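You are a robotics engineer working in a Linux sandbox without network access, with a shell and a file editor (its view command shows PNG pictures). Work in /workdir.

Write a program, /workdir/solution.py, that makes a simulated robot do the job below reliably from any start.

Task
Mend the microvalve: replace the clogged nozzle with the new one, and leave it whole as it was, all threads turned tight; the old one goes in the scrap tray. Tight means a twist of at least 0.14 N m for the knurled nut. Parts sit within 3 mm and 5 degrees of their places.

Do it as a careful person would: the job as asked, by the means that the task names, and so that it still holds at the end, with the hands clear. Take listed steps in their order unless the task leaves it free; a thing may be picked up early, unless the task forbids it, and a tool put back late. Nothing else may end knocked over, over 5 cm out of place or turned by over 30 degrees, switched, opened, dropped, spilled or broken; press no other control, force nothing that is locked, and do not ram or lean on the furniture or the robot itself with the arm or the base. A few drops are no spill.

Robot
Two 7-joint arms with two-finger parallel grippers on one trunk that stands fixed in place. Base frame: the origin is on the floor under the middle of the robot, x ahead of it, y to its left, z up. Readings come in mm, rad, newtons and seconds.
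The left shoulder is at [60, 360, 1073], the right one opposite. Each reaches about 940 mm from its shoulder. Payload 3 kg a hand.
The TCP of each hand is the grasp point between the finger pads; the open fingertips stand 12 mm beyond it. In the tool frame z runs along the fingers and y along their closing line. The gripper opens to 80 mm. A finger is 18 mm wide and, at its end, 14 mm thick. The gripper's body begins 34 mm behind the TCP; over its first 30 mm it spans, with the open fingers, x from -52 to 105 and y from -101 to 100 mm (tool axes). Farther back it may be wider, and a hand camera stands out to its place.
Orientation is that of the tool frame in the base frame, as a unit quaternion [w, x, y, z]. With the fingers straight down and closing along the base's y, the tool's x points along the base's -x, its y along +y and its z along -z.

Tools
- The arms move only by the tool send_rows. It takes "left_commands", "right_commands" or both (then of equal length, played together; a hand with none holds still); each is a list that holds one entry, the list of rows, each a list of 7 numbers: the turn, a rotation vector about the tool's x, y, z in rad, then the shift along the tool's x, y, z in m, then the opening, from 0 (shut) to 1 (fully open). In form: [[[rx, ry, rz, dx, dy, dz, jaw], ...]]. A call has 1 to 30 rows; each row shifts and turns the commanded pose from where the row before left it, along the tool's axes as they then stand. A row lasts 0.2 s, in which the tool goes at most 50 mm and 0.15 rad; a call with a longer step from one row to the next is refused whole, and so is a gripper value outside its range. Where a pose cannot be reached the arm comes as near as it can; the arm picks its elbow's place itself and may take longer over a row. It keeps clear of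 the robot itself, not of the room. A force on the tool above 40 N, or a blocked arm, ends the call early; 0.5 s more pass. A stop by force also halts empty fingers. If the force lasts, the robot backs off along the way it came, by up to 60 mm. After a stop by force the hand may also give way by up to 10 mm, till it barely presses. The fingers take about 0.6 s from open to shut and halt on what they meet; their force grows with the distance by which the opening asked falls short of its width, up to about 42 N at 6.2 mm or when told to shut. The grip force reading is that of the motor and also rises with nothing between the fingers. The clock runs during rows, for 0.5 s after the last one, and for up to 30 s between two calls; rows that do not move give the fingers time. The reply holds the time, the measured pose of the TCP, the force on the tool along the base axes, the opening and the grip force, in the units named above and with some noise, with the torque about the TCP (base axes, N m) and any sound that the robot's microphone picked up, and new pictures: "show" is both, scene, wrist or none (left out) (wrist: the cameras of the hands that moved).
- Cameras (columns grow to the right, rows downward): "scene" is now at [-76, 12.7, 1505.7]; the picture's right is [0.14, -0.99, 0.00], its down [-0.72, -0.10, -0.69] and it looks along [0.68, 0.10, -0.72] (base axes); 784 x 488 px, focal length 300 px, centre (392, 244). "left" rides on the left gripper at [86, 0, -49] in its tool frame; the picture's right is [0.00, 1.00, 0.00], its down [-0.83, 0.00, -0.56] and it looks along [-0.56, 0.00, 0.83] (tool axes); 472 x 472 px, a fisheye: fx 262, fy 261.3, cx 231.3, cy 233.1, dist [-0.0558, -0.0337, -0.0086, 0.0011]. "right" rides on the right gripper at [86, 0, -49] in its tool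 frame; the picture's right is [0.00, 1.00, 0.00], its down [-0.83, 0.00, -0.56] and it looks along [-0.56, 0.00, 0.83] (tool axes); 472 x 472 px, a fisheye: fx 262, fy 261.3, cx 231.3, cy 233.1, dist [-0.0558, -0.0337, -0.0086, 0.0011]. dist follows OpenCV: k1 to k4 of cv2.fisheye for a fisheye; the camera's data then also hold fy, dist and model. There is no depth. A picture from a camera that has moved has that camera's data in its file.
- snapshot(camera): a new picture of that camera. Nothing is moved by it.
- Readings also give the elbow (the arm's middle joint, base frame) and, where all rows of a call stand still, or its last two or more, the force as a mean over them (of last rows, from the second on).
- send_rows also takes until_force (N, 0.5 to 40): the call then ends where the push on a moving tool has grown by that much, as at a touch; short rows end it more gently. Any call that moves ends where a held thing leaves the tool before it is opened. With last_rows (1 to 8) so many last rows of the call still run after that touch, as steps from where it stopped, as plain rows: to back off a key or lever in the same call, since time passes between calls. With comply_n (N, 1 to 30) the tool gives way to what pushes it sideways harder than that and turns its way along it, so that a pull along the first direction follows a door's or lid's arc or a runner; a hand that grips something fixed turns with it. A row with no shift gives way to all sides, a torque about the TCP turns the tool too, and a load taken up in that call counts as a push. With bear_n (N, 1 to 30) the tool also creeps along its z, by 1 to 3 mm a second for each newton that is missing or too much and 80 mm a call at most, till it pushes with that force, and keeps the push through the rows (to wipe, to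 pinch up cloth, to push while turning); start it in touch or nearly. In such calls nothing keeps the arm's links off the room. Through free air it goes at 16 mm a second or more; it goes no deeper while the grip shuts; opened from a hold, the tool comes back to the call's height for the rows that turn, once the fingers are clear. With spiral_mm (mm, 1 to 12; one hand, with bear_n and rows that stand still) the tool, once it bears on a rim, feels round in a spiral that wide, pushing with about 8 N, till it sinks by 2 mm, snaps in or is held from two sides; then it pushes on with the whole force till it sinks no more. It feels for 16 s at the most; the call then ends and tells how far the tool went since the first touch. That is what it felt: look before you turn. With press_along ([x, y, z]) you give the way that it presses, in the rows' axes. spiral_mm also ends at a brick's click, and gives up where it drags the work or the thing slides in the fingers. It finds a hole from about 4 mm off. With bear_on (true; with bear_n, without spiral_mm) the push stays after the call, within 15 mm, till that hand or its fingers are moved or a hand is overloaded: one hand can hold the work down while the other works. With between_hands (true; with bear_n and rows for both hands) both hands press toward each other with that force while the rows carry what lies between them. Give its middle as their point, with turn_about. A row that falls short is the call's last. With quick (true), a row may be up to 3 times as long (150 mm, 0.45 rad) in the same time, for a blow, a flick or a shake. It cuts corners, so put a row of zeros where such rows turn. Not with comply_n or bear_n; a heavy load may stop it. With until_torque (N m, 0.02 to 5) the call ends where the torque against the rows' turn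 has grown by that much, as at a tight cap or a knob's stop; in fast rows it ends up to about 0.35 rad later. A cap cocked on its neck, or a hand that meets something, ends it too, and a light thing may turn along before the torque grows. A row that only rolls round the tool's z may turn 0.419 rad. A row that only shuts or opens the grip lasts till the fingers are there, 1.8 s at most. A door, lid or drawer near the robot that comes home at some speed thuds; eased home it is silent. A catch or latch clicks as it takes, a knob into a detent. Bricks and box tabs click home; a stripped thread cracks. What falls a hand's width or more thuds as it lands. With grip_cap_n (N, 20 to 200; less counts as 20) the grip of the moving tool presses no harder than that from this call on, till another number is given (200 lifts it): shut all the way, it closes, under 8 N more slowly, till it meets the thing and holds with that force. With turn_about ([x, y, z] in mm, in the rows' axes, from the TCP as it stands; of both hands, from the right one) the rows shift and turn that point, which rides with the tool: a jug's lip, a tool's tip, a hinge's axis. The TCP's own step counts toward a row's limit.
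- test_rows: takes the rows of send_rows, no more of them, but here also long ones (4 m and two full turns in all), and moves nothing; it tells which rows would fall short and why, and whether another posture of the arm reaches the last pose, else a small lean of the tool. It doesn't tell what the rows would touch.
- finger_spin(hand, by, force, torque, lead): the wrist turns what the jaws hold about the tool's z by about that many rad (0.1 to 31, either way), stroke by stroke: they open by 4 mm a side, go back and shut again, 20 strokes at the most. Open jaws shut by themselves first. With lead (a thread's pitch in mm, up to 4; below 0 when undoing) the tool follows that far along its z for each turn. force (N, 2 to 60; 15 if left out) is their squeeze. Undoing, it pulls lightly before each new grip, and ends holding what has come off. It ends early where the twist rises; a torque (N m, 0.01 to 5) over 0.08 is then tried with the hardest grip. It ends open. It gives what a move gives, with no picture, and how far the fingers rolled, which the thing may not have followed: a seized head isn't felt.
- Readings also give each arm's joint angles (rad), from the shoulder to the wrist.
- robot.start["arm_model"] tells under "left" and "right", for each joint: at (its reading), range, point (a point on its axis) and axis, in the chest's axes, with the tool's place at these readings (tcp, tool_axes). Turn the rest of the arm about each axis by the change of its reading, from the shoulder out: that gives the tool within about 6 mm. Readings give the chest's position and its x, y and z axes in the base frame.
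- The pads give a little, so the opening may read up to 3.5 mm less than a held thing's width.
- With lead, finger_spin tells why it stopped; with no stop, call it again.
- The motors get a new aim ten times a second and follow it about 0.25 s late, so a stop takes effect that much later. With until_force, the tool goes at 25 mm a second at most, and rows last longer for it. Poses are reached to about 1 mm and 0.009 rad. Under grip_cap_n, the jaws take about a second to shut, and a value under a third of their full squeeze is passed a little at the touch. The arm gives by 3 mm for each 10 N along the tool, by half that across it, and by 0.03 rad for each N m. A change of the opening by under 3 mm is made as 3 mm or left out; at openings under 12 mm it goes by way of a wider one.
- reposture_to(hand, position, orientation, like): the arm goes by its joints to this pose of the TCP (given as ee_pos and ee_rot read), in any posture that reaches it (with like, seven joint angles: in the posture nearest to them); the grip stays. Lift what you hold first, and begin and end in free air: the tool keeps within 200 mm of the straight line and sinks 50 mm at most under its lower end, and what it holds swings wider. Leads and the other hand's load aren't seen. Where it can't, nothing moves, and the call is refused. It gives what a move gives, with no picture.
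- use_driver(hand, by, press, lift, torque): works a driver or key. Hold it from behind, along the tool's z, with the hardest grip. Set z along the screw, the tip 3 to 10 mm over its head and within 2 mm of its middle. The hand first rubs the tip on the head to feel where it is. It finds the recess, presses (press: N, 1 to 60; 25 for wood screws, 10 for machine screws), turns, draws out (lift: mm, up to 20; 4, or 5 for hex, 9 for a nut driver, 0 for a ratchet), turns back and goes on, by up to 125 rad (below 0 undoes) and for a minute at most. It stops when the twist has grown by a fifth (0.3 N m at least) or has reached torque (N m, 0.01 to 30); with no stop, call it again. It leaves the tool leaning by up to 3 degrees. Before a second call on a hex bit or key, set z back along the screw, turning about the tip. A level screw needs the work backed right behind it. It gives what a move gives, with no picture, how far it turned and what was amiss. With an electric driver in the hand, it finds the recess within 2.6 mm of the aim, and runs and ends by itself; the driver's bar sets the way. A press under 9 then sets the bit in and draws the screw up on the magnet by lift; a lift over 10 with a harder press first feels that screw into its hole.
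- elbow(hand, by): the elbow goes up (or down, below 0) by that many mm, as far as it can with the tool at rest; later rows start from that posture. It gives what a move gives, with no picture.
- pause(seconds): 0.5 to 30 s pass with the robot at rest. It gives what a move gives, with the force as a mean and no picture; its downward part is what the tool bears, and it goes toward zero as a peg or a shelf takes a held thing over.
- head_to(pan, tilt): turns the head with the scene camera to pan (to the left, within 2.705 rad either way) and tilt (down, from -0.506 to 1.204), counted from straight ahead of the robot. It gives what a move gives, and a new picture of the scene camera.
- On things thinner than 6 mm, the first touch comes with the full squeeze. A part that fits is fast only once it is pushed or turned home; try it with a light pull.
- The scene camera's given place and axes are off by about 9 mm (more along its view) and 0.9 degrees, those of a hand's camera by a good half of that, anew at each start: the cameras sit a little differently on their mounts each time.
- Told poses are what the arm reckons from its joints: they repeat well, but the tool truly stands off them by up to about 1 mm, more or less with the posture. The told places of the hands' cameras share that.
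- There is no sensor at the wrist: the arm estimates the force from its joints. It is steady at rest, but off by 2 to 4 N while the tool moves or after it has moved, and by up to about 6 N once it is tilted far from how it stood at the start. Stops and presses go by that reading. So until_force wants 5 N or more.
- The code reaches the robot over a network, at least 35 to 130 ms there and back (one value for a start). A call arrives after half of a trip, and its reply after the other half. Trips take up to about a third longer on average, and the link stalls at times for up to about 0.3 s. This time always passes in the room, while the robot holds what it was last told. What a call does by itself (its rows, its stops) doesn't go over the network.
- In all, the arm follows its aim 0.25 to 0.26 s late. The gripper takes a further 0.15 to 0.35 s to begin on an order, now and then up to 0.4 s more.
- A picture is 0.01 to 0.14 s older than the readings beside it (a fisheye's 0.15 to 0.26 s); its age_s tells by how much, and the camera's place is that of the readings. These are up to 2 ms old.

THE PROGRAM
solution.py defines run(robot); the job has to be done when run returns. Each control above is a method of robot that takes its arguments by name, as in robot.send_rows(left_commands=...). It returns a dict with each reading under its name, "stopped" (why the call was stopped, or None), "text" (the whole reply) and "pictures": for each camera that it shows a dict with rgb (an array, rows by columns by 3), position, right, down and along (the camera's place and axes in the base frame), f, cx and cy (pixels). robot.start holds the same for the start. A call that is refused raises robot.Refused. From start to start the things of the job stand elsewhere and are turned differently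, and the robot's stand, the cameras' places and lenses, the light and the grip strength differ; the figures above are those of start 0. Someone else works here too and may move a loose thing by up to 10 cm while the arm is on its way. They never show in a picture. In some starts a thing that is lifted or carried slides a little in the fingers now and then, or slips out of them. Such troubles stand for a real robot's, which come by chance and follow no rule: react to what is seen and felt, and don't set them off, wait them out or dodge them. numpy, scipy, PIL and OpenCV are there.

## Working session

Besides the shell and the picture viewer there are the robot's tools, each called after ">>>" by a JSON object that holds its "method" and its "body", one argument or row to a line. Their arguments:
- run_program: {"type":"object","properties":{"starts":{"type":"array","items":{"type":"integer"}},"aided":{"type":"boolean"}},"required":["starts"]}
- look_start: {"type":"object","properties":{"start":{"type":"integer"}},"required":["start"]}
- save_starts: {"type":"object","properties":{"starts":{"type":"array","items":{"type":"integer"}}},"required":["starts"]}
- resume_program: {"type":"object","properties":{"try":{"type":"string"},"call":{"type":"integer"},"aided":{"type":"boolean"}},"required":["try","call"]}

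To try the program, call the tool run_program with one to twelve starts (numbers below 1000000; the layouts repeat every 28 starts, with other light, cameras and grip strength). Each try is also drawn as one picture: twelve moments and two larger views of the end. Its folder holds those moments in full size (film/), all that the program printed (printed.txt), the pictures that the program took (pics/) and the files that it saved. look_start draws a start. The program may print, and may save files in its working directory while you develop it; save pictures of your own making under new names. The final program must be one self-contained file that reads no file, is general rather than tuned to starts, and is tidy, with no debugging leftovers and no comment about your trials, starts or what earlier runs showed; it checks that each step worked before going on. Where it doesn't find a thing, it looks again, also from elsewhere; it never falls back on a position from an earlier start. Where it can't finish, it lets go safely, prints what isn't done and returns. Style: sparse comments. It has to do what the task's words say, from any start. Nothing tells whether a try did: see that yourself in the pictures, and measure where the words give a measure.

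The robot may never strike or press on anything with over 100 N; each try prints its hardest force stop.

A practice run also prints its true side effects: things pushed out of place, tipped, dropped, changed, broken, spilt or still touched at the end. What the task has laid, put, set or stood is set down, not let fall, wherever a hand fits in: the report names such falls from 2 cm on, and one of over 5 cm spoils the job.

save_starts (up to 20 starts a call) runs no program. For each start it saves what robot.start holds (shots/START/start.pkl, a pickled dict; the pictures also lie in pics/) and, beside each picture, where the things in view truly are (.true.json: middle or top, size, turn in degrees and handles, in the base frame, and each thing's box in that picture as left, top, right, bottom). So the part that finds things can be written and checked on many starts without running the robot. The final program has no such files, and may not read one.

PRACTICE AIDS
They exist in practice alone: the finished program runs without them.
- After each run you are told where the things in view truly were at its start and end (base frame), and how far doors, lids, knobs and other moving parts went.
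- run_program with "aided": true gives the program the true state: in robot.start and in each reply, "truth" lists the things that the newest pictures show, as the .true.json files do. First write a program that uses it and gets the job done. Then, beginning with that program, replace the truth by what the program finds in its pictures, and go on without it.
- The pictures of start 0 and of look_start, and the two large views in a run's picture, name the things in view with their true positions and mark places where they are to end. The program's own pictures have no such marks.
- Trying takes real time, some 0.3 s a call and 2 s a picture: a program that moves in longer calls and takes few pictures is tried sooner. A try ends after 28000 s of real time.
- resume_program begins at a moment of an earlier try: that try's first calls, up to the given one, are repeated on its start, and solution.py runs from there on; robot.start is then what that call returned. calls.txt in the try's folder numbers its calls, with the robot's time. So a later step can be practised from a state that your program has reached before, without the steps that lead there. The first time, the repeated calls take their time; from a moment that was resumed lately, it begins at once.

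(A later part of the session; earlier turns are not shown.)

```bash
cd /workdir && cat src/70_handling.py
```

```text
GRASP_PITCHES, PLACE_PITCHES = np.arange(-50, 31, 5), np.arange(-75, 31, 5)
REGRIP, ODD_GRASP, OTHER_ARM = 80.0, 22.0, 68.0  # planning costs
Grasp = namedtuple('Grasp', 'tool opening grip hold')


def stances(shape, holds):
    """For each hold, the cost of setting the thing down at each pitch of the hand."""
    axes = np.array([hand_axes(0, pitch) for pitch in PLACE_PITCHES])
    up = axes[:, 2] @ holds[:, :3, :3]
    costs = [REGRIP * regrips + 0.7 * lean + 150 * (lean > tolerance)
             for side, tolerance, regrips in shape.rests for lean in [angle_between(up, side)]]
    height = -(up @ shape.corners.T).min(-1) - holds[:, :3, 3] @ axes[:, 2].T
    return np.min(costs, 0) + np.abs(PLACE_PITCHES) / 4 + 8 * np.maximum(0, reach_under(axes) + 0.6 - height)


def tools_about(points, heading, floor):
    """Tool poses with that heading all about the points, and their pitches."""
    ahead, centre = turn(Z * heading) @ X, points.mean(0) * [1, 1, 0]
    length = np.abs((points - centre) @ ahead).max() + 6
    tools, pitches = [], []
    for pitch in GRASP_PITCHES:
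        axes = hand_axes(heading, pitch)
        lowest = floor + 1 + reach_under(axes)
        for along, z in itertools.product(np.linspace(-length, length, 9),
                                          np.linspace(lowest, max(lowest, points[:, 2].max() + 10), 7)):
            tools.append(pose(centre + along * ahead + z * Z, axes))
            pitches.append(pitch)
    return np.array(tools), np.array(pitches)


def on_pads(points, holds):
    """How deep each point of a thing held so lies within the pads' outline."""
    x, _, z = np.moveaxis(points @ holds[:, :3, :3].transpose(0, 2, 1) + holds[:, None, :3, 3], -1, 0)
    return np.min([9 - np.abs(x), FINGERTIP - z, z + 10], 0)


class Handler(Finder):
    """Picking up and setting down loose things."""

    def fitting_grasps(self, part):
        """Grasps of an upright part with which it can go onto the valve."""
        shape = part.shape
        if angle_between(part.T[:3, 2], Z) < 5:
            upright = pose(part.middle, swing(part.T[:3, 2], Z) @ part.T[:3, :3])
            holds = [shape.hold @ pose(R=turn(Z * a)) for a in range(0, 360, min(shape.symmetry, 180))]
            holds = np.array([hold for hold in holds if self.seat_pose(part, hold) is not None]).reshape(-1, 4, 4)
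            width = shape.grips[0].width
            yield shape.grips[0], width, np.zeros(len(holds)), upright @ inv(holds), holds

    def other_grasps(self, part):
        """Grasps of a part as it lies, by grip and heading, with the cost of setting it down after them."""
        shape, R = part.shape, part.T[:3, :3]
        for grip in shape.grips:
            point = apply(part.T, grip.points.mean(0))
            base = bearing(R @ grip.axes[0]) if grip.axes else bearing(R[:, 0 if abs(R[2, 2]) > 0.95 else 2])
            for heading in base + np.arange(0, 360, 15):
                across = turn(Z * heading) @ Y
                axis = R @ grip.axes[0] if grip.axes else unit(across - R[:, 2] * (across @ R[:, 2]))
                axis = axis * np.sign(axis @ across)
                miss = angle_between(axis, across)
                if miss > grip.slack:
                    continue
                settled = pose(point, swing(axis, across)) @ pose(part.middle - point, R)
                tools, pitches = tools_about(apply(settled, grip.points), heading, self.floor_under(point))
                holds = inv(tools) @ settled
                bite = np.sort(on_pads(grip.points, holds))[:, -3]
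                keep = (bite > 2) & (on_pads(grip.avoid, holds).max(1, initial=-9) < -1.5)
                if keep.any():
                    costs = (ODD_GRASP + miss / 2 + np.abs(pitches) / 3 + 3 * np.maximum(0, 6 - bite)
                             + np.linalg.norm(holds[:, :3, 3], axis=1) / 6 + 4 * shape.grips.index(grip))[keep]
                    width = 2 * np.abs((apply(part.T, shape.corners) - point) @ across).max()
                    yield grip, width, costs + stances(shape, holds[keep]).min(1), tools[keep], holds[keep]

    def choose_grasp(self, part, favourite, failed=()):
        """The least cost, with its arm and grasp, shunning the tool poses that failed."""
        obstacles, best = self.obstacles(part), (np.inf, None, None)
        for family in (self.fitting_grasps, self.other_grasps):
            for (grip, width, costs, tools, holds), arm, spare in itertools.product(family(part), self.arms, (14, 7)):
                leeway = np.minimum(arm.leeway(tools), arm.leeway(shifted(tools, Z * HOVER)))
                costs = costs + 14 - spare + np.maximum(0, 15 - leeway) + np.abs(arm.wrist(tools)[1] + 30) / 40
                costs += OTHER_ARM * (arm is not favourite)
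                for old in failed:
                    costs += 25 * (np.abs(tools[:, :3, :3] - old[:3, :3]).max((1, 2)) < 0.25)
                keep = np.flatnonzero((leeway > 0) & (costs < best[0]))
                if len(keep) and width + spare <= FULL_OPENING:
                    hand = PALM + fingers(width + spare)
                    gaps = np.array([hand.clearance(shifted(tools[keep], Z * z), obstacles, 7) for z in (0, 5, 18, HOVER)])
                    clear = (gaps.min(0) > 0.5) & (PALM.clearance(tools[keep], part.boxes, 7) > 4)
                    costs = np.where(clear, costs[keep] + 9 * np.maximum(0, 6 - gaps[1:].min(0)), np.inf)
                    if costs.min() < best[0]:
                        i = keep[costs.argmin()]
                        best = costs.min(), arm, Grasp(tools[i], width + spare, grip, holds[i])
            if best[0] < ODD_GRASP:
                break
        return best

    def seat_pose(self, part, hold):
        """The tool pose that puts the part, held so, in its place on the valve."""
        arm, shape = self.main, part.shape
        if shape is NUT:
            R = hand_axes(self.work_heading(arm)[0])
            return pose(apply(self.bench, part.seat[:3, 3]) - R @ hold[:3, 3], R)
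        tools = np.array([self.bench @ part.seat @ pose(R=turn(Z * a)) @ inv(hold) for a in range(0, 360, shape.symmetry)])
        room = (PALM + fingers(shape.grips[0].width + 8)).clearance(shifted(tools, Z * 4), VALVE.at(self.bench))
        costs = np.where((arm.leeway(tools) > 0) & (room > 2), np.abs(arm.wrist(tools)[1] + 30), np.inf)
        return tools[costs.argmin()] if np.isfinite(costs.min()) else None

    def square_on(self, arm):
        """Whether the jaws are flat on the faces by which the load is fitted."""
        return arm.grip is arm.load.shape.grips[0] and arm.gap < arm.grip.width + 0.7

    def ready(self, arm):
        """Whether the arm holds its load so that it can go onto the valve."""
        shape = arm.load.shape
        return (arm is self.main and self.square_on(arm) and angle_between(arm.hold[:3, 2], -Z) < 4
                and np.linalg.norm((arm.hold - shape.hold)[:3, 3]) < 6 and self.seat_pose(arm.load, arm.hold) is not None)

    def above(self, part, tool, spare):
        """The tool pose raised till the fingertips are that far over the part."""
        top = apply(part.T, part.shape.corners)[:, 2].max()
        return shifted(tool, Z * (top + spare + reach_under(tool) - tool[2, 3]))

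    def hover(self, part, tool):
        return max(shifted(tool, Z * HOVER), self.above(part, tool, 10), key=lambda T: T[2, 3])

    def take(self, arm, part, grasp):
        """From above the part: goes down and shuts the jaws on it."""
        tool = grasp.tool
        arm.go(self.above(part, tool, 5), exact=True)
        blocked = all(arm.feel(tool, force) and arm.T[2, 3] > tool[2, 3] + 2 for force in (7, 9))
        if blocked or not (arm.go(tool) and arm.grasp(grasp.grip)):
            arm.jaws(grasp.opening)
            arm.go(self.hover(part, tool))
            return False
        arm.load, arm.grip, arm.hold = part, grasp.grip, inv(arm.T) @ tool @ grasp.hold
        arm.hold[1, 3] = grasp.hold[1, 3]
        if part.shape.flats and self.square_on(arm):
            arm.hold = arm.hold @ pose(R=turn(Z * wrap(bearing(arm.hold[1]), part.shape.symmetry)))
        return True

    def lift(self, arm, height):
        """Raises the load; lets go of it if it sticks."""
        part, start = arm.load, arm.aim
        was = start @ arm.hold
        if arm.play(arm.line(start, shifted(start, Z * height), 8)) or not self.carrying(arm):
            return self.carrying(arm)
        arm.go(start)
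        self.let_go(arm)
        part.T = was
        return False

    def carrying(self, arm):
        """Whether the load is still in the jaws; if not, it is taken to lie under them."""
        part = arm.load
        if part and not arm.holds(arm.grip):
            part.T = arm.T @ arm.hold
            part.T[2, 3] = self.level + part.shape.top
            part.lost, part.tumbled, part.fitted, arm.load = True, True, False, None
        return arm.load is not None

    def pick_up(self, part, favourite=None):
        """Returns the arm that holds the part."""
        failed = []
        for _ in range(9):
            for arm in self.arms:
                if arm.load is part and self.carrying(arm):
                    return self.use(arm)
            if part.lost:
                self.locate(part)
            _, arm, grasp = self.choose_grasp(part, favourite or self.main, failed)
            if arm is None:
                part.lost = True
                continue
            part.lost = not arm.calibrated
            self.use(arm).opening = grasp.opening
            if part.lost:
                continue
            planned, stops = part.T, self.way(arm, self.hover(part, grasp.tool), grasp.tool)
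            if not stops:
                failed.append(grasp.tool)
                continue
            if arm.go(*stops) and self.in_place(part, arm):
                grasp = grasp._replace(tool=part.T @ inv(planned) @ grasp.tool)
                if self.take(arm, part, grasp) and self.lift(arm, 24):
                    return arm
                failed += [] if part.lost else [grasp.tool]
            part.lost = True
        raise Trouble(f'the {part.name} could not be picked up')

    def in_place(self, part, arm):
        """Checks the part's place from where the hand is, unless it is hidden from there."""
        view, marks = arm.view(), part.middle + ring(6, 0, 6)
        hidden = self.uprights(part).hit(view.eye, unit(marks - view.eye)) < np.linalg.norm(marks - view.eye, axis=1) - 5
        return self.confirm(part, view) or hidden.any()

    def check_hold(self, arm):
        """Measures how the load has slid in the jaws, if the picture shows it well."""
        view, part, expected = arm.view(), arm.load, arm.T @ arm.hold
        x, y, z = arm.T[:3, :3].T
        if part.shape is NUT:
            match, found = fit_nut([view], [expected], np.arange(-1, 8, 0.25)[:, None] * z)
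            arm.hold = inv(arm.T) @ found if match > 0.25 else arm.hold
            return
        blob = self.patch_at(part, view, expected[:3, 3])
        rim = () if blob is None else self.rim(part.shape, view, blob, about=expected)
        if rim and len(rim[1]) >= 12:
            freedom = [[*x, 0, 0, 0], [*y * 0.5, 0, 0, 0], [*z * 3, 0, 0, 0], [0, 0, 0, *y * 2]]
            found, match = fit_pose(part.shape.pieces, expected, [rim], freedom)
            if match > 0.5:
                arm.hold = inv(arm.T) @ shifted(found, -y * ((found - expected)[:3, 3] @ y))

    def free_spots(self, arm, taker):
        """Places on the bare bench for the arm's load, with costs; the taker must get there too."""
        shape, grid = arm.load.shape, lattice(range(-270, 281, 20), range(-190, 71, 20), [0])
        spots, from_valve = apply(self.bench, grid), np.linalg.norm(grid, axis=1)
        floors = Boxes(SUPPORTS.T[1:], SUPPORTS.half[1:]).at(self.bench)
        room = (self.uprights(arm.load) + floors).distance(spots) - shape.radius
        costs = 1.5 * np.maximum(0, 40 - room) + from_valve / 10 + np.maximum(0, 120 - from_valve)
        costs += np.maximum(0, -150 - grid[:, 1]) / 2 + np.maximum(0, TRUNK + 90 - spots[:, 0])
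        for other, apart in ((self.new, 90 + shape.radius * 1.5), (self.hood, 100)):
            if other is not arm.load and other.T is not None and not other.fitted:
                costs += np.maximum(0, apart - np.linalg.norm((spots - other.middle)[:, :2], axis=1))
        for other in {arm, taker}:
            stretch = other.wrist(np.array([pose(spot + Z * 15, FINGERS_DOWN) for spot in spots]))[0]
            costs += 2 * np.maximum(0, stretch - STRETCH + 40)
        keep = np.argsort(np.where(room > 8, costs, np.inf))[:min(120, np.sum(room > 8))]
        return costs[keep], spots[keep]

    def placings(self, arm, extras, spots):
        """Tool poses that set the load down on one of the spots, cheap ones first but varied, with their costs."""
        shape, stance = arm.load.shape, stances(arm.load.shape, arm.hold[None])[0]
        costs, tools = [], []
        for i, heading in itertools.product(np.argsort(stance)[:6], bearing(self.bench[:3, 0]) + np.arange(0, 360, 15)):
            R = hand_axes(heading, PLACE_PITCHES[i])
            held = pose(R=R) @ arm.hold
            height = max(reach_under(R) + 0.6, shape.below(held[:3, :3]) - held[2, 3])
            costs.append(stance[i] + extras)
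            tools.append(shifted(np.tile(pose([*-held[:2, 3], height], R), (len(spots), 1, 1)), spots))
        costs, tools = np.concatenate(costs), np.concatenate(tools)
        leeway = np.minimum(arm.leeway(tools), arm.leeway(shifted(tools, Z * HOVER)))
        costs += np.maximum(0, 20 - leeway) + np.abs(arm.wrist(tools)[1] - arm.wrist(arm.aim)[1]) / 12
        order = np.argsort(np.where(leeway > 2, costs, np.inf))[:min(5000, np.sum(leeway > 2))]
        hand, tools = PALM + fingers(arm.grip.width + 14), tools[order]
        costs = costs[order] + 3 * (14 - hand.clearance(shifted(tools, Z * 6), self.uprights(arm.load), 14))
        ranks = np.where(hand.clearance(tools, self.obstacles(arm.load), 4) < 0.3, np.inf, costs)
        for _ in range(min(10, np.isfinite(ranks).sum())):
            i = ranks.argmin()
            if self.way(arm, shifted(tools[i], Z * 25), tools[i]):
                yield costs[i], tools[i]
            ranks += 15 * (np.abs(tools[:, :3, :3] - tools[i, :3, :3]).max((1, 2)) < 0.6)
            ranks += 10 * (np.linalg.norm(tools[:, :3, 3] - tools[i, :3, 3], axis=1) < 50)

    def settled(self, part, T):
        """The pose to which the part tips and sinks from T."""
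        R = T[:3, :3]
        side = max((rest[0] for rest in part.shape.rests), key=lambda up: up @ R[2])
        R = swing(R @ side, Z) @ R
        return pose([*T[:2, 3], self.floor_under(T[:3, 3]) + part.shape.below(R)], R)

    def let_go(self, arm):
        part = arm.load
        part.T, arm.load = arm.T @ arm.hold, None
        arm.jaws(arm.grip.width + (8 if part.fitted else 14))
        arm.go(self.hover(part, arm.aim))

    def set_down(self, arm, tool):
        """Lowers the load till it touches and lets go. False if it was lost on the way."""
        part = arm.load
        if self.travel(arm, shifted(tool, Z * 25)):
            for force in (6, 9):
                if not arm.feel(shifted(tool, -Z * 8), force) or arm.T[2, 3] < tool[2, 3] + 3:
                    break
        elif self.carrying(arm):
            arm.go(shifted(arm.aim, Z * 30))
            return False
        if not self.carrying(arm):
            return False
        regripped = not self.ready(arm)
        self.let_go(arm)
        part.T = self.settled(part, part.T)
        part.lost = regripped or not self.in_place(part, arm)
        return True

    def put_aside(self, arm, taker=None):
        """Sets the load down where the taker gets a good hold of it next."""
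        part, taker, best = arm.load, taker or self.main, (np.inf, None)
        for cost, tool in self.placings(arm, *self.free_spots(arm, taker)):
            part.T = self.settled(part, tool @ arm.hold)
            further = min(self.choose_grasp(part, taker)[0], 5 * REGRIP)
            best = min(best, (cost + further, tool), key=lambda b: b[0])
            if further < ODD_GRASP:
                break
        if best[1] is None:
            raise Trouble(f'there is no room to set the {part.name} down')
        return self.set_down(arm, best[1])

    def park(self, part):
        """Sets a part down out of the way, or sees that it has fallen where it does no harm."""
        for _ in range(5):
            if part.lost:
                self.locate(part)
                corners = apply(inv(self.bench) @ part.T, part.shape.corners)
                if corners[:, 2].max() < 60 or np.linalg.norm(corners[:, :2], axis=1).min() > 150:
                    return
            if self.put_aside(self.pick_up(part)) and not part.lost:
                return
        raise Trouble(f'the {part.name} could not be set aside')
```

```bash
cd /workdir && cat src/80_job.py
```

```text
# ---------------------------------------------------------------- the job

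SWEEP = 52.0
STROKE_LEAD = THREAD_PITCH * 2 * SWEEP / 360
RUNNING_GRIP, HARDEST_PUSH, TIGHT = 30.0, 34.0, 0.18  # N, N, N m


class Job(Handler):
    def seated_grasp(self, part, heading=None):
        """The fitting grasp of a part that sits on the valve."""
        shape, grip = part.shape, part.shape.grips[0]
        heading = self.work_heading(self.main)[0] + shape.flats if heading is None else heading
        tool = pose(part.middle + Z * shape.hold[2, 3], hand_axes(heading))
        return Grasp(tool, grip.width + 12, grip, inv(tool) @ part.T)

    def take_off(self, part):
        """Lifts a part off the valve and leaves it in the main hand, unless it slips out."""
        arm = self.use(self.main)
        for _ in range(4):
            seat, grasp = part.T, self.seated_grasp(part)
            arm.opening = grasp.opening
            self.travel(arm, self.hover(part, grasp.tool))
            if self.take(arm, part, grasp) and self.lift(arm, part.shape.entry + 10):
                part.fitted = False
                return
            if part.lost:
                arm.jaws(grasp.opening)
                part.T = seat
                if not self.seated(part):
                    return
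        raise Trouble(f'the {part.name} does not come off')

    def seated(self, part):
        """Whether the pictures show the part in its place on the valve."""
        seat = part.T = self.bench @ part.seat
        if not self.confirm(part, self.main.view()):
            self.locate(part)
        part.fitted = np.linalg.norm(part.middle - seat[:3, 3]) < 3.5 and angle_between(part.T[:3, 2], Z) < 8
        part.T, part.lost = seat if part.fitted else part.T, False
        return part.fitted

    def stroke(self, arm, point, way, cap):
        """Opens, swings back, grips and turns the nut; way 1 undoes it. Ends holding."""
        middle, wide = self.work_heading(arm)[0], NUT.grips[0].width + 7
        start, end = middle - way * SWEEP, middle + way * SWEEP
        now = middle + wrap(bearing(-arm.aim[:3, 0]) - middle)
        back = [pose(arm.aim[:3, 3], hand_axes(h)) for h in np.linspace(now, start, 2 + int(abs(now - start) / 21.5))[1:]]
        back += [pose(point, hand_axes(start))] * 2
        forth = [pose(point, hand_axes(h)) for h in np.linspace(start, end, 6)]
        forth += [shifted(forth[-1], Z * way * STROKE_LEAD)] * 2
        done = arm.play([arm.aim] + back + forth, [wide] * (1 + len(back)) + [0.0] * len(forth), grip_cap_n=cap)
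        return done and arm.holds(NUT.grips[0])

    def spin(self, arm, nut, way, height, count, cap):
        """Strokes from that height over the nut's seat. Returns the height reached, or None if the jaws find no nut."""
        misses, seat = 0, apply(self.bench, nut.seat[:3, 3])
        while count > 0 and misses < 3:
            if self.stroke(arm, nut.middle + Z * (NUT.hold[2, 3] + height), way, cap):
                across = arm.T[:3, 1] * [1, 1, 0]
                offset = nut.middle - seat + 0.5 * across * (across @ (arm.T - arm.aim)[:3, 3])
                nut.T = pose(seat + np.clip(offset, -2, 2))
                height = float(np.clip(height + way * STROKE_LEAD, 0, THREAD_LENGTH))
                count -= 1
            else:
                misses += 1
        return height if count == 0 else None

    def reach_nut(self, arm, nut, height):
        """Brings the open jaws round a nut at that height on its stud. False if something is in their way."""
        tool = shifted(self.seated_grasp(nut).tool, Z * height)
        arm.opening = NUT.grips[0].width + 10
        self.travel(arm, shifted(tool, Z * 25))
        arm.go(shifted(tool, Z * 15), exact=True)
        if all(arm.feel(tool, force) and arm.T[2, 3] > tool[2, 3] + 3 for force in (7, 9)):
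            arm.go(shifted(tool, Z * 25))
            return False
        return True

    def unscrew(self, nut, height=0.0):
        """Leaves the nut in the main hand, unless it slips out and falls off its stud."""
        arm, grip = self.use(self.main), NUT.grips[0]
        if not self.reach_nut(arm, nut, height):
            raise Trouble('the fingers do not get round a nut')
        count = int((THREAD_LENGTH - height) / STROKE_LEAD) + 2
        for _ in range(10):
            reached, count = self.spin(arm, nut, 1, height, count, HARDEST_GRIP), 2
            if reached is None:
                break
            height, tool, seat = reached, arm.aim, nut.T
            arm.load, arm.grip, arm.hold = nut, grip, NUT.hold
            if not arm.feel(shifted(tool, Z * 5), 7) and arm.T[2, 3] > tool[2, 3] + 3.5 and self.lift(arm, 15):
                nut.fitted = False
                return
            if self.carrying(arm):
                arm.load = None
                arm.go(tool)
                continue
            nut.T = seat
            if not (self.reach_nut(arm, nut, height) and arm.grasp(grip)):
                break
            nut.fitted, nut.lost = True, False
        else:
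            raise Trouble('a nut does not come off')
        self.leave_stud(arm, nut)

    def leave_stud(self, arm, nut):
        """Backs away from a stud on which the jaws found no nut."""
        arm.jaws(NUT.grips[0].width + 7)
        arm.go(shifted(arm.aim, Z * 25))
        nut.T = pose([*nut.middle[:2], self.level + NUT.top])
        nut.fitted, nut.lost = False, True

    def resists(self, arm, nut):
        """Whether the wrist feels the full twist when the hardest grip tries to turn the nut on."""
        headings = self.work_heading(arm)[0] + np.arange(SWEEP, -SWEEP, -5)
        start, *turning = (self.seated_grasp(nut, heading).tool for heading in headings)
        arm.jaws(NUT.grips[0].width + 7)
        if not (arm.go(start) and arm.grasp(NUT.grips[0])):
            return False
        return not arm.play(turning, until_torque=TIGHT) and 'torque' in arm.reply['stopped']

    def screw_on(self, nut):
        """Runs down a nut that rests on its stud, and checks its twist and its height."""
        arm, height = self.main, THREAD_LENGTH
        arm.load, nut.T = None, self.bench @ nut.seat
        for _ in range(3):
            if (self.spin(arm, nut, -1, height, int(height / STROKE_LEAD) + 2, RUNNING_GRIP) is None
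                    or self.spin(arm, nut, -1, 0, 4, HARDEST_GRIP) is None):
                self.leave_stud(arm, nut)
                return False
            tight = any(self.resists(arm, nut) for _ in range(3))
            arm.jaws(NUT.grips[0].width + 7)
            arm.go(shifted(arm.aim, Z * 22))
            top = self.touch_top(arm, nut.middle + Z * NUT.top, self.work_heading(arm)[0])
            if top is None:
                raise Trouble('a nut is not felt on its stud')
            height = float(np.clip(top - nut.middle[2] - NUT.top, 0, THREAD_LENGTH))
            if tight and height < 1.2:
                return True
            if not self.reach_nut(arm, nut, height):
                break
        self.unscrew(nut, height)
        return False

    def fasten(self, nut):
        for _ in range(3):
            self.put_on(nut)
            if self.screw_on(nut):
                return
        raise Trouble('a nut does not run down its stud')

    def insert(self, arm):
        """Lowers the load into its place, feeling round for it if it lands on the rim."""
        shape, tool = arm.load.shape, self.seat_pose(arm.load, arm.hold)
        home = {NUT: THREAD_LENGTH + 2.5, HOOD: 5.0}.get(shape, 2.5)
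        arm.go(shifted(tool, Z * (shape.entry + 5)), exact=True)
        for force, search in ((6, False), (9, False), (6, True), (9, False), (6, True)):
            if search:
                arm.play([arm.aim] * 3, bear_n=8, spiral_mm=4)
            arm.feel(pose([*arm.aim[:2, 3], tool[2, 3] - 3], tool[:3, :3]), force)
            if not self.carrying(arm):
                return False
            if arm.T[2, 3] < tool[2, 3] + home:
                return True
        self.lift(arm, shape.entry + 10)
        return False

    def put_on(self, part):
        """Fetches a part and brings it to its place on the valve; ends holding it there."""
        for _ in range(10):
            arm = self.pick_up(part)
            if self.ready(arm) and self.travel(arm, shifted(self.seat_pose(part, arm.hold), Z * (part.shape.entry + 18))):
                self.check_hold(arm)
                if self.carrying(arm) and self.ready(arm) and self.insert(arm):
                    part.fitted = True
                    return
            if self.carrying(arm):
                self.put_aside(arm)
        raise Trouble(f'the {part.name} does not go into its place')

    def lay_in(self, part):
        for _ in range(3):
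            self.put_on(part)
            self.let_go(self.main)
            if self.seated(part):
                return
        raise Trouble(f'the {part.name} does not stay in its place')

    def press(self, arm):
        """Pushes straight down from a touch, harder step by step, till something snaps."""
        start, rest = arm.aim, arm.force
        for _ in range(12):
            push = arm.force - rest
            if 'snap' in arm.sounds or np.linalg.norm(arm.force) > HARDEST_PUSH:
                break
            if not arm.play([shifted(arm.aim, [*push[:2] / 10, -2.0 if push[2] < 25 else -1.2])] * 3):
                break
        arm.play(arm.line(arm.aim, pose([*arm.T[:2, 3], start[2, 3] - 1], start[:3, :3]), 5))

    def snap_on_hood(self):
        arm, hood = self.main, self.hood
        arm.sounds = ''
        self.put_on(hood)
        self.press(arm)
        self.let_go(arm)
        hood.T = self.bench @ hood.seat
        middle = hood.middle + Z * HOOD.top
        for _ in range(3):
            top = self.touch_top(arm, middle, self.work_heading(arm)[0])
            if top is None or top > middle[2] + 5:
                break
            if top < middle[2] + (1.2 if 'snap' in arm.sounds else 0.6):
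                return
            arm.sounds = ''
            arm.feel(shifted(arm.aim, -Z * 30))
            self.press(arm)
        raise Trouble('the hood has not snapped home')

    def in_tray(self):
        """Looks whether the clogged nozzle lies in the scrap tray."""
        if self.old.lost:
            self.locate(self.old)
        local = np.abs(apply(inv(self.tray.T), self.old.middle))
        return local[0] < 50 and local[1] < 40 and local[2] < 15

    def scrap(self):
        """Takes the clogged nozzle to the tray, by way of the bench if it has to change hands."""
        favourite = self.main
        for _ in range(10):
            if not any(arm.load for arm in self.arms) and self.in_tray():
                return
            arm = self.pick_up(self.old, favourite)
            spots = lattice((-25, 0, 25), (-15, 0, 15), [-7])
            _, tool = next(self.placings(arm, np.linalg.norm(spots, axis=1) / 4, apply(self.tray.T, spots)), (0, None))
            if tool is None:
                favourite = next(other for other in self.arms if other is not arm)
                self.put_aside(arm, favourite)
            elif self.travel(arm, shifted(tool, Z * 75)):
                if self.confirm(self.tray, arm.view()):
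                    self.set_down(arm, tool)
                else:
                    self.locate(self.tray)
            self.carrying(arm)
        raise Trouble('the clogged nozzle is not in the scrap tray')

    def check_scrap(self):
        view = self.close_look(self.old, self.old.middle, [])
        if not self.confirm(self.old, view):
            self.old.lost = True
            self.locate(self.tray)
            self.scrap()

    def steps(self):
        yield 'find the things', self.survey
        yield 'take the hood off', lambda: (self.take_off(self.hood), self.park(self.hood))
        for nut in self.nuts:
            yield 'take a nut off', lambda nut=nut: (self.unscrew(nut), self.park(nut))
        yield 'take the heater plate off', lambda: (self.take_off(self.plate), self.park(self.plate))
        yield 'scrap the clogged nozzle', lambda: (self.take_off(self.old), self.scrap())
        yield 'seat the new nozzle', lambda: self.lay_in(self.new)
        yield 'put the heater plate back', lambda: self.lay_in(self.plate)
        for nut in self.nuts[::-1]:
            yield 'screw a nut on tight', lambda nut=nut: self.fasten(nut)
        yield 'snap the hood on', self.snap_on_hood
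        yield 'check the scrap tray', self.check_scrap

    def clear_hands(self):
        for arm in self.arms:
            try:
                if self.bench is not None and self.carrying(arm):
                    self.put_aside(arm)
                arm.jaws(max(arm.gap, 40.0))
                self.withdraw(arm)
            except (Trouble, self.robot.Refused) as trouble:
                print(f'The {arm.side} hand is not clear: {trouble}.')


def run(robot):
    job = Job(robot)
    steps = list(job.steps())
    for done, (_, step) in enumerate(steps):
        try:
            step()
        except (Trouble, robot.Refused) as trouble:
            print(f'Stopped: {trouble}. Not done:', ', '.join(name for name, _ in steps[done:]))
            break
    job.clear_hands()
```

```bash
cd /workdir && cat dev/core.py dev/nutset.py dev/sub.py dev/build.sh dev/drops.py dev/trace.py; echo ------; cat t.py; echo -----; cat t2.py; ls runs | tail -30
```

```text
import glob,pickle,sys
import numpy as np
from PIL import Image
np.set_printoptions(precision=2, suppress=True, linewidth=170)
for _f in sorted(glob.glob("/workdir/src/[1-9]*.py")): exec(compile(open(_f).read(),_f,'exec'))
def load(f): return pickle.load(open(f,'rb'))
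class FakeArm:
    def __init__(s): s.mount=np.eye(4)
def draw_boxes(im,view,B,sc,col=(0,255,0),off=(0,0)):
    for T,h in zip(B.T,B.half):
        C=np.array(list(itertools.product([-1,1],repeat=3)))
        for i in range(8):
            for j in range(i):
                if abs(C[i]-C[j]).sum()==2:
                    P=apply(T,np.linspace(C[i]*h,C[j]*h,12)); px=(view.project(P)-off+.5)*sc-.5
                    cv2.polylines(im,[(px*16).astype(np.int32)],False,col,1,cv2.LINE_AA,4)
def big(view,sc,crop=None,g=.7):
    a=view.lens['rgb']
    if crop: a=a[crop[1]:crop[3],crop[0]:crop[2]]
    return cv2.resize((255*(a/255.)**g).astype(np.uint8),None,fx=sc,fy=sc,interpolation=cv2.INTER_CUBIC)
def dots(im,px,sc,col=(255,0,255),off=(0,0)):
    for p in (np.asarray(px)-off+.5)*sc-.5: cv2.circle(im,tuple((p*16).astype(int).tolist()),16,col,-1,cv2.LINE_AA,4)
def save(ims,cols,name='/workdir/a.png',flip=True):
    H=max(i.shape[0] for i in ims);W=max(i.shape[1] for i in ims)
    ims=[np.pad(i[::-1,::-1] if flip else i,((0,H-i.shape[0]),(0,W-i.shape[1]),(0,0))) for i in ims]
    while len(ims)%cols: ims.append(np.zeros_like(ims[0]))
    Image.fromarray(np.vstack([np.hstack(ims[i:i+cols]) for i in range(0,len(ims),cols)])).save(name)
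def lview(run, n):
    d = load('/workdir/runs/%s/v%03d.pkl' % (run, n)); A = FakeArm(); A.mount = d['mount']
    v = View(d, A, fingers(d['gap']).at(d['tool'])); v.d = d
    return v
def silhouette(im, v, shape, T, sc, col=(0,255,0), off=(0,0)):
    for piece in shape.pieces:
        P = apply(T, piece); from scipy.spatial import ConvexHull
        H = ConvexHull(piece); E = np.vstack([np.linspace(P[a], P[b], 12) for s in H.simplices for a, b in ((s[0],s[1]),(s[1],s[2]),(s[0],s[2]))])
        px = (v.project(E) - off + .5) * sc - .5
        cv2.polylines(im, [cv2.convexHull((px * 16).astype(np.int32))], True, col, 1, cv2.LINE_AA, 4)
import re
_start = load('/workdir/shots/0/start.pkl')
class FakeRobot:
    start = _start
    class Refused(Exception): pass
def rebuild(run, n):
    """A Job in the state of picture n, and the view."""
    v = lview(run, n); d = v.d; J = Job(FakeRobot)
    J.bench = d['bench']; J.leaflet = Boxes(*d['leaflet'])
    for p, T in zip(J.parts, d['parts']):
        p.T = T; p.fitted = p.seat is not None and T is not None and J.bench is not None and np.linalg.norm((J.bench @ p.seat - T)[:3, 3]) < 3
    A = J.main = J.active = J.arms[d['side'] == 'right']; A.mount = d['mount']; A.T = A.aim = d['tool']; A.gap = A.opening = d['gap']; A.hold = d['hold']; A.calibrated = True
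    if d['load'] is not None: A.load = J.parts[d['load']]; A.grip = A.load.shape.grips[0]; A.load.fitted = False
    v.arm = A; A.view = lambda: v
    return J, A, v
TRUE = {'new nozzle': 'nozzle', 'hood': 'nozzle hood', 'nut': 'knurled nut'}
def truth_of(v, name, near):
    c = [t for t in v.d['truth'] if t['name'] == TRUE.get(name, name) and 'centre' in t]
    return min(c, key=lambda t: np.linalg.norm(near - np.array(t['centre']))) if c else None
def cases(pattern, runs='02[1-9]_*'):
    for f in sorted(glob.glob('/workdir/runs/%s/trace.txt' % runs)):
        for m in re.finditer(pattern, open(f).read()): yield (f.split('/')[-2],) + m.groups()
exec(open('/workdir/dev/core.py').read())
def nutset(runs='02[4-9]_*'):
    out=[]
    for run,vs,near in cases(r'measure nut \(((?:v\d+,?){3})\) \[([^\]]*)\]',runs):
        ns=[int(x) for x in re.findall(r'\d+',vs)]; d=load('/workdir/runs/%s/v%03d.pkl'%(run,ns[-1]))
        p=apply(d['bench'],[float(x) for x in near.split()])
        tr=[t for t in d['truth'] if t['name']=='knurled nut' and 'centre' in t and np.linalg.norm((t['centre']-p)[:2])<14 and t['centre'][2]<770]
        if d['truth']: out.append((run,ns,p,tr[0] if tr else None))
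    return out
def sub(f,a,b):
    f='/workdir/src/'+f if '/' not in f else f
    s=open(f).read(); assert s.count(a)==1,(f,a,s.count(a)); open(f,'w').write(s.replace(a,b))
def between(f,a,b,new):
    f='/workdir/src/'+f if '/' not in f else f
    s=open(f).read(); assert s.count(a)==1,(f,a,s.count(a)); i=s.index(a); j=s.index(b,i+1) if b else len(s); open(f,'w').write(s[:i]+new+s[j:])
#!/bin/bash
# build.sh [extra files]: concatenates src into solution.py
cd /workdir; cat src/[1-9]*.py "$@" > solution.py; python3 -m py_compile solution.py && wc -l solution.py

# ---- development: lets every part fall once on its way
DROPPED = set()
_travel = Job.travel
def travel(self, arm, goal):
    part = arm.load
    if part is None or part in DROPPED or DEV['rng'].random() > DEV.get('p', 0.7):
        if part: DROPPED.add(part)
        return _travel(self, arm, goal)
    DROPPED.add(part); rng = DEV['rng']
    poses = arm.path(self.way(arm, goal) or [goal]); top = max(T[2, 3] for T in poses)
    n = max(1, int(len(poses) * rng.uniform(0.25, 0.7))); T = poses[n - 1]
    arm.go(*poses[:n])
    if rng.random() < 0.6:
        for _ in range(20):
            S = nudged(shifted(T, Z * 25), [0, 0, 0, *rng.uniform(-45, 45, 2), 0])
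            if arm.leeway(S) > 0 and arm.body().clearance(S, self.obstacles())[0] > 12: arm.go(shifted(T, Z * 25), S); break
    say('NOTE DROP', part.name, fmt(arm.T))
    arm.jaws(arm.grip.width + 20); arm.jaws(0.0); arm.go(shifted(T, Z * 25))
    return False
Job.travel = travel
def run(robot):
    DEV['rng'] = np.random.default_rng(int(robot.start['pictures']['scene']['rgb'].sum()))
    job = Job(robot); skip = False
    for name, step in job.steps():
        if skip and 'hood' not in name: continue
        try: step()
        except Exception as e:
            say('NOTE FAIL', name, traceback.format_exc()[-600:] if not isinstance(e, Trouble) else e); print('FAIL', name, repr(e)); skip = True
            try: job.clear_hands()
            except Exception: break
    job.clear_hands()


# ---- development tracing
import pickle, time, traceback, functools
np.set_printoptions(precision=1, suppress=True, linewidth=200)
DEV = dict(n=0, job=None, truth={}, log=open('trace.txt', 'w'), t=0, depth=0)
def say(*a):
    print('%5.0f' % DEV['t'], ' ' * DEV['depth'], *a, file=DEV['log'], flush=True)
def fmt(v):
    J = DEV['job']
    if isinstance(v, Part): return v.name
    if isinstance(v, Arm): return v.side[0].upper()
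    if isinstance(v, View): return 'v%d' % getattr(v, 'n', -1)
    if isinstance(v, Grip): return 'grip%.0f' % v.width
    if isinstance(v, np.ndarray) and v.shape == (4, 4):
        T = inv(J.bench) @ v if J.bench is not None else v
        if T[2, 2] < -0.5: return '<%s h%.0f p%.0f>' % (T[:3, 3], bearing(-T[:3, 0]), np.degrees(np.arcsin(-T[2, 0])))
        return '<%s y%.0f t%.0f@%.0f>' % (T[:3, 3], bearing(T[:3, 0]), angle_between(T[:3, 2], Z), bearing(T[:3, 2]))
    if isinstance(v, np.ndarray) and v.shape == (3,): return str(apply(inv(J.bench), v) if J.bench is not None else v)
    if isinstance(v, Grasp): return '%s open%.0f %s hold%s' % (fmt(v.tool), v.opening, fmt(v.grip), v.hold[:3, 3])
    if isinstance(v, (list, tuple)): return '(' + ','.join(fmt(x) for x in v[:5]) + ')'
    if isinstance(v, (float, np.floating)): return '%.1f' % v
    return str(v)[:30]
TRUE = {'new nozzle': 'nozzle', 'hood': 'nozzle hood', 'nut': 'knurled nut'}
def versus(name, T):
    c = [t for t in DEV['truth'] if t['name'] == TRUE.get(name, name) and 'centre' in t]
    if T is None or not c: return ''
    t = min(c, key=lambda t: np.linalg.norm(T[:3, 3] - t['centre']))
    return ' err%s dyaw%.0f truetilt%d' % (T[:3, 3] - t['centre'], wrap(bearing(T[:3, 0]) - t['yaw'], 60), t['tilt'])
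def traced(cls, name, extra=None, args=True):
    f = getattr(cls, name)
    @functools.wraps(f)
    def g(self, *a, **k):
        outer = extra == 'outer'
        if outer: say('>', name, *map(fmt, a)); DEV['depth'] += 1
        try: r = f(self, *a, **k)
        finally:
            if outer: DEV['depth'] -= 1
        if not outer: say(name, *(map(fmt, a) if args else ()), '->', fmt(r), extra(self, a, r) if extra else '')
        return r
    setattr(cls, name, g)
def state(A): return '%s gap%.1f f%s %s %s' % (fmt(A.T), A.gap, A.force, (A.reply['stopped'] or '')[:50], A.reply.get('heard', ''))
_read = Arm.read
def read(self, reply):
    _read(self, reply); self.torque = np.array(reply[self.side + '_wrist_torque']); DEV['t'] = reply['time']
    if reply.get('heard'): say('HEARD', reply['heard'])
Arm.read = read
_play = Arm.play
def play(self, poses, openings=None, **k):
    r = _play(self, poses, openings, **k)
    if 'bear_n' in k: say('BEAR', state(self), [l for l in self.reply['text'].split('\n') if not l.startswith(('left_', 'right_', 'chest', 'head', 'time'))])
    elif not r and 'until_force' not in k and 'until_torque' not in k: say('STOP', state(self))
    elif len(poses) == 3 and poses[0] is poses[2] and self.load is DEV['job'].hood: say('push', state(self))
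    return r
Arm.play = play
def view(self):
    r = self.robot.snapshot(camera=self.side); DEV['truth'] = r.get('truth') or []
    v = View(r['pictures'][self.side], self, fingers(self.gap).at(self.T)); v.n = DEV['n'] = DEV['n'] + 1; J = DEV['job']
    pickle.dump(dict(v.lens, side=self.side, tool=self.T, gap=self.gap, mount=self.mount, truth=DEV['truth'], bench=J.bench, hold=self.hold,
                     load=self.load and J.parts.index(self.load), parts=[p.T for p in J.parts], leaflet=(J.leaflet.T, J.leaflet.half)), open('v%03d.pkl' % v.n, 'wb'))
    return v
Arm.view = view
for n in 'take_off unscrew screw_on put_on scrap snap_on_hood put_aside locate calibrate clear_hands insert press'.split(): traced(Job, n, 'outer')
traced(Arm, 'feel', lambda A, a, r: state(A)); traced(Arm, 'grasp', lambda A, a, r: state(A))
traced(Job, 'stroke', lambda J, a, r: '%s gap%.1f f%s tz%.2f' % (fmt(a[0].T), a[0].gap, a[0].force, a[0].torque[2]), False)
traced(Job, 'look', lambda J, a, r: fmt(a[0].T), False)
traced(Job, 'confirm', lambda J, a, r: fmt(a[0].T) + versus(a[0].name, a[0].T))
traced(Job, 'measure', lambda J, a, r: ' m%.2f' % r[0] + versus(a[0].name, r[1]))
traced(Job, 'check_hold', lambda J, a, r: 'v%d hold %s tilt %.1f' % (DEV['n'], a[0].hold[:3, 3], np.degrees(np.arcsin(a[0].hold[0, 2]))) + (versus(a[0].load.name, a[0].T @ a[0].hold) if a[0].load else ' LOST'))
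traced(Job, 'adjust_mount', lambda J, a, r: 'mount %s %s hood %s' % (a[0].mount[:3, 3], Rotation.from_matrix(a[0].mount[:3, :3]).as_rotvec(degrees=True).round(2).tolist(), J.hood.T[:3, 3]) + versus('hood', J.hood.T), False)
traced(Job, 'measure_leaflet', lambda J, a, r: '%s %s' % ([fmt(T) for T in J.leaflet.T], J.leaflet.half))
traced(Job, 'touch_top'); traced(Job, 'darkest'); traced(Job, 'resists', lambda J, a, r: state(a[0]) + str(a[0].reply['stopped'])[50:]); traced(Job, 'seated'); traced(Job, 'in_tray'); traced(Job, 'choose_grasp', None, False); traced(Job, 'set_down', 'outer'); traced(Job, 'find_valve', lambda J, a, r: str(J.bench[:3, 3]) + versus('hood', J.hood.T))
_reaches = Arm.reaches
def reaches(self, stops):
    r = _reaches(self, stops)
    if not r: say('NOTE unreachable', fmt(self), fmt(stops[-1]))
    return r
Arm.reaches = reaches
_init = Job.__init__
def init(self, robot): DEV['job'] = self; _init(self, robot)
Job.__init__ = init
_run = run
def run(robot):
    t = time.time()
    try: _run(robot)
    except Exception:
        say(traceback.format_exc()); print(traceback.format_exc()[-700:])
    print('real %.0f s, %d pictures' % (time.time() - t, DEV['n']))
------
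exec(open('dev/nutset.py').read())
from multiprocessing import Pool
S=pickle.load(open('/tmp/nutset.pkl','rb'))
def parts(T, eye):
    eye = apply(inv(T), eye); side = unit(np.cross(Z, eye))
    G=[np.vstack([ring(r, z, int(3 * r)) for r, z in ((9.9, 6.8), (10, -2.9))]), ring(5.9,-6.9,18), np.vstack([ring(3.4,z,10) for z in (7,-7)]),
       np.vstack([shank(low, high) + s * r * side for r, low, high in ((10.1, -2, 6), (6, -6, -4)) for s in (-1, 1)]),
       np.vstack([ring(10.1,z,18) for z in (-0.5,2,4.5)]), np.vstack([ring(6.7,7,16),ring(8,-3,16)])]
    out=[]
    for k,P in enumerate(G):
        W=np.tile(Z,(len(P),1)) if k in (3,4) else unit(np.cross(Z,P))
        x, y, z = (P + unit(eye - P) * np.arange(1.5, 22, 0.7)[:, None, None]).T
        hid = (((np.hypot(x, y) < 9.7) & (np.abs(z - 2) < 4.7)) | ((np.hypot(x, y) < 5.6) & (np.abs(z + 4) < 2.8))).any(1)
        if k==4: hid|=np.sum(unit(P*[1,1,0])*unit(eye-P),1)<0.15
        out.append((apply(T,P[~hid]),W[~hid]@T[:3,:3].T))
    return out
def nut_edges(T,eye):
    p=parts(T,eye)[:5]; return np.vstack([a for a,b in p]),np.vstack([b for a,b in p])
def nut_at(self, views, near, step):
    floors = {round(self.floor_under(point), 1) for point in near + ring(7, 0, 4)}
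    turns = [np.eye(3), turn(X * 180)] + [turn(Z * a) @ turn(Y * t) for t in (90,50) for a in np.arange(0, 360, 20 * step)]
    guesses = [pose([*near[:2], floor + NUT.below(R)], R) for floor in floors for R in turns]
    return fit_nut(views, guesses, square(10, step))
Finder.nut_at=nut_at
def one(s):
    run,ns,p,tr=s; J,A,v=rebuild(run,ns[-1]); vs=[lview(run,n) for n in ns]
    m,T=J.nut_at(vs,p,0.8); m,T=fit_nut(vs, [nudged(T, [0, 0, 0, 0, 0, a]) for a in range(-8, 9, 4)], square(1, 0.25))
    per=[edge_match(v,*nut_edges(T,v.eye),np.zeros((1,3)))[0] for v in vs]
    F=[]
    for k in range(6):
        num=den=0
        for v in vs:
            P,W=parts(T,v.eye)[k]
            if len(P): num+=len(P)*(edge_match(v,P,W,np.zeros((1,3)))[0] if k<5 else v.sample(v.edges[2],v.project(P)).mean()); den+=len(P)
        F.append(num/max(den,1))
    return m,min(per),F,T
R=Pool(8).map(one,S); pickle.dump(R,open('/tmp/nutres.pkl','wb'))
for s,(m,mn,F,T) in zip(S,R):
    if s[3] and (s[3]['tilt'] not in (0,180) or m<.45): print(s[0][9:],s[1][0],s[3]['tilt'],'%.0f'%angle_between(T[:3,2],Z),'m%.2f min%.2f'%(m,mn),np.round(F,2),'%.1f'%np.linalg.norm(T[:3,3]-s[3]['centre']))
print('junk')
for s,(m,mn,F,T) in sorted([x for x in zip(S,R) if not x[0][3]],key=lambda x:-x[1][0])[:8]: print(s[0][9:],s[1][0],'%.0f'%angle_between(T[:3,2],Z),'m%.2f min%.2f'%(m,mn),np.round(F,2),apply(inv(load('runs/%s/v%03d.pkl'%(s[0],s[1][0]))['bench']),T[:3,3]).round())
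-----
src=open('t.py').read(); exec(src[:src.index('def one(s)')])
R=pickle.load(open('/tmp/nutres.pkl','rb'))
def feats(T,vs):
    F=[]
    for k in range(6):
        num=den=0
        for v in vs:
            P,W=parts(T,v.eye)[k]
            if len(P): num+=len(P)*(edge_match(v,P,W,np.zeros((1,3)))[0] if k<5 else v.sample(v.edges[2],v.project(P)).mean()); den+=len(P)
        F.append(num/max(den,1))
    d=[]
    for v in vs:
        c=unit(apply(inv(T),v.eye))[2]
        if abs(c)>0.3:
            z=np.sign(c)*7; d.append(np.median(v.sample(v.level,v.project(apply(T,ring(1.5,z,8)))))/np.median(v.sample(v.level,v.project(apply(T,ring(4.8,z,12))))))
    return np.round(F+[np.mean(d) if d else 1],2)
ims=[]
for s,(m,mn,F,T) in zip(S,R):
    if s[3] and s[3]['tilt']==90:
        run,ns,p,tr=s; vs=[lview(run,n) for n in ns]
        T2=T@pose(Z*4,turn(X*180)); m2,T2=fit_nut(vs,[nudged(T2,[0,0,0,0,0,a]) for a in range(-12,13,4)],square(2,.5))
        e,e2=(np.linalg.norm(t[:3,3]-tr['centre']) for t in (T,T2))
        if e>e2: T,T2,m,m2,e,e2=T2,T,m2,m,e2,e
        print(run[9:],ns[0],'%.2f %.2f e%.1f %.1f'%(m,m2,e,e2),feats(T,vs),feats(T2,vs))
        if m2>m-0.01:
            for v in vs:
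                c=np.clip(v.project(np.array(tr['centre'])).astype(int),32,439); im=big(v,4,(c[0]-32,c[1]-32,c[0]+32,c[1]+32)); ims.append(im.copy())
                dots(im,v.project(nut_edges(T,v.eye)[0]),4,off=c-32); ims.append(im)
save(ims[:24],6)
025_start8
026_start103
026_start104
026_start105
026_start106
026_start107
026_start108
026_start109
026_start110
026_start111
026_start113
026_start114
026_start97
027_start103
027_start106
027_start109
027_start110
027_start114
028_start140
028_start143
028_start145
028_start147
028_start148
028_start150
028_start152
028_start153
028_start155
028_start157
028_start162
028_start164
```

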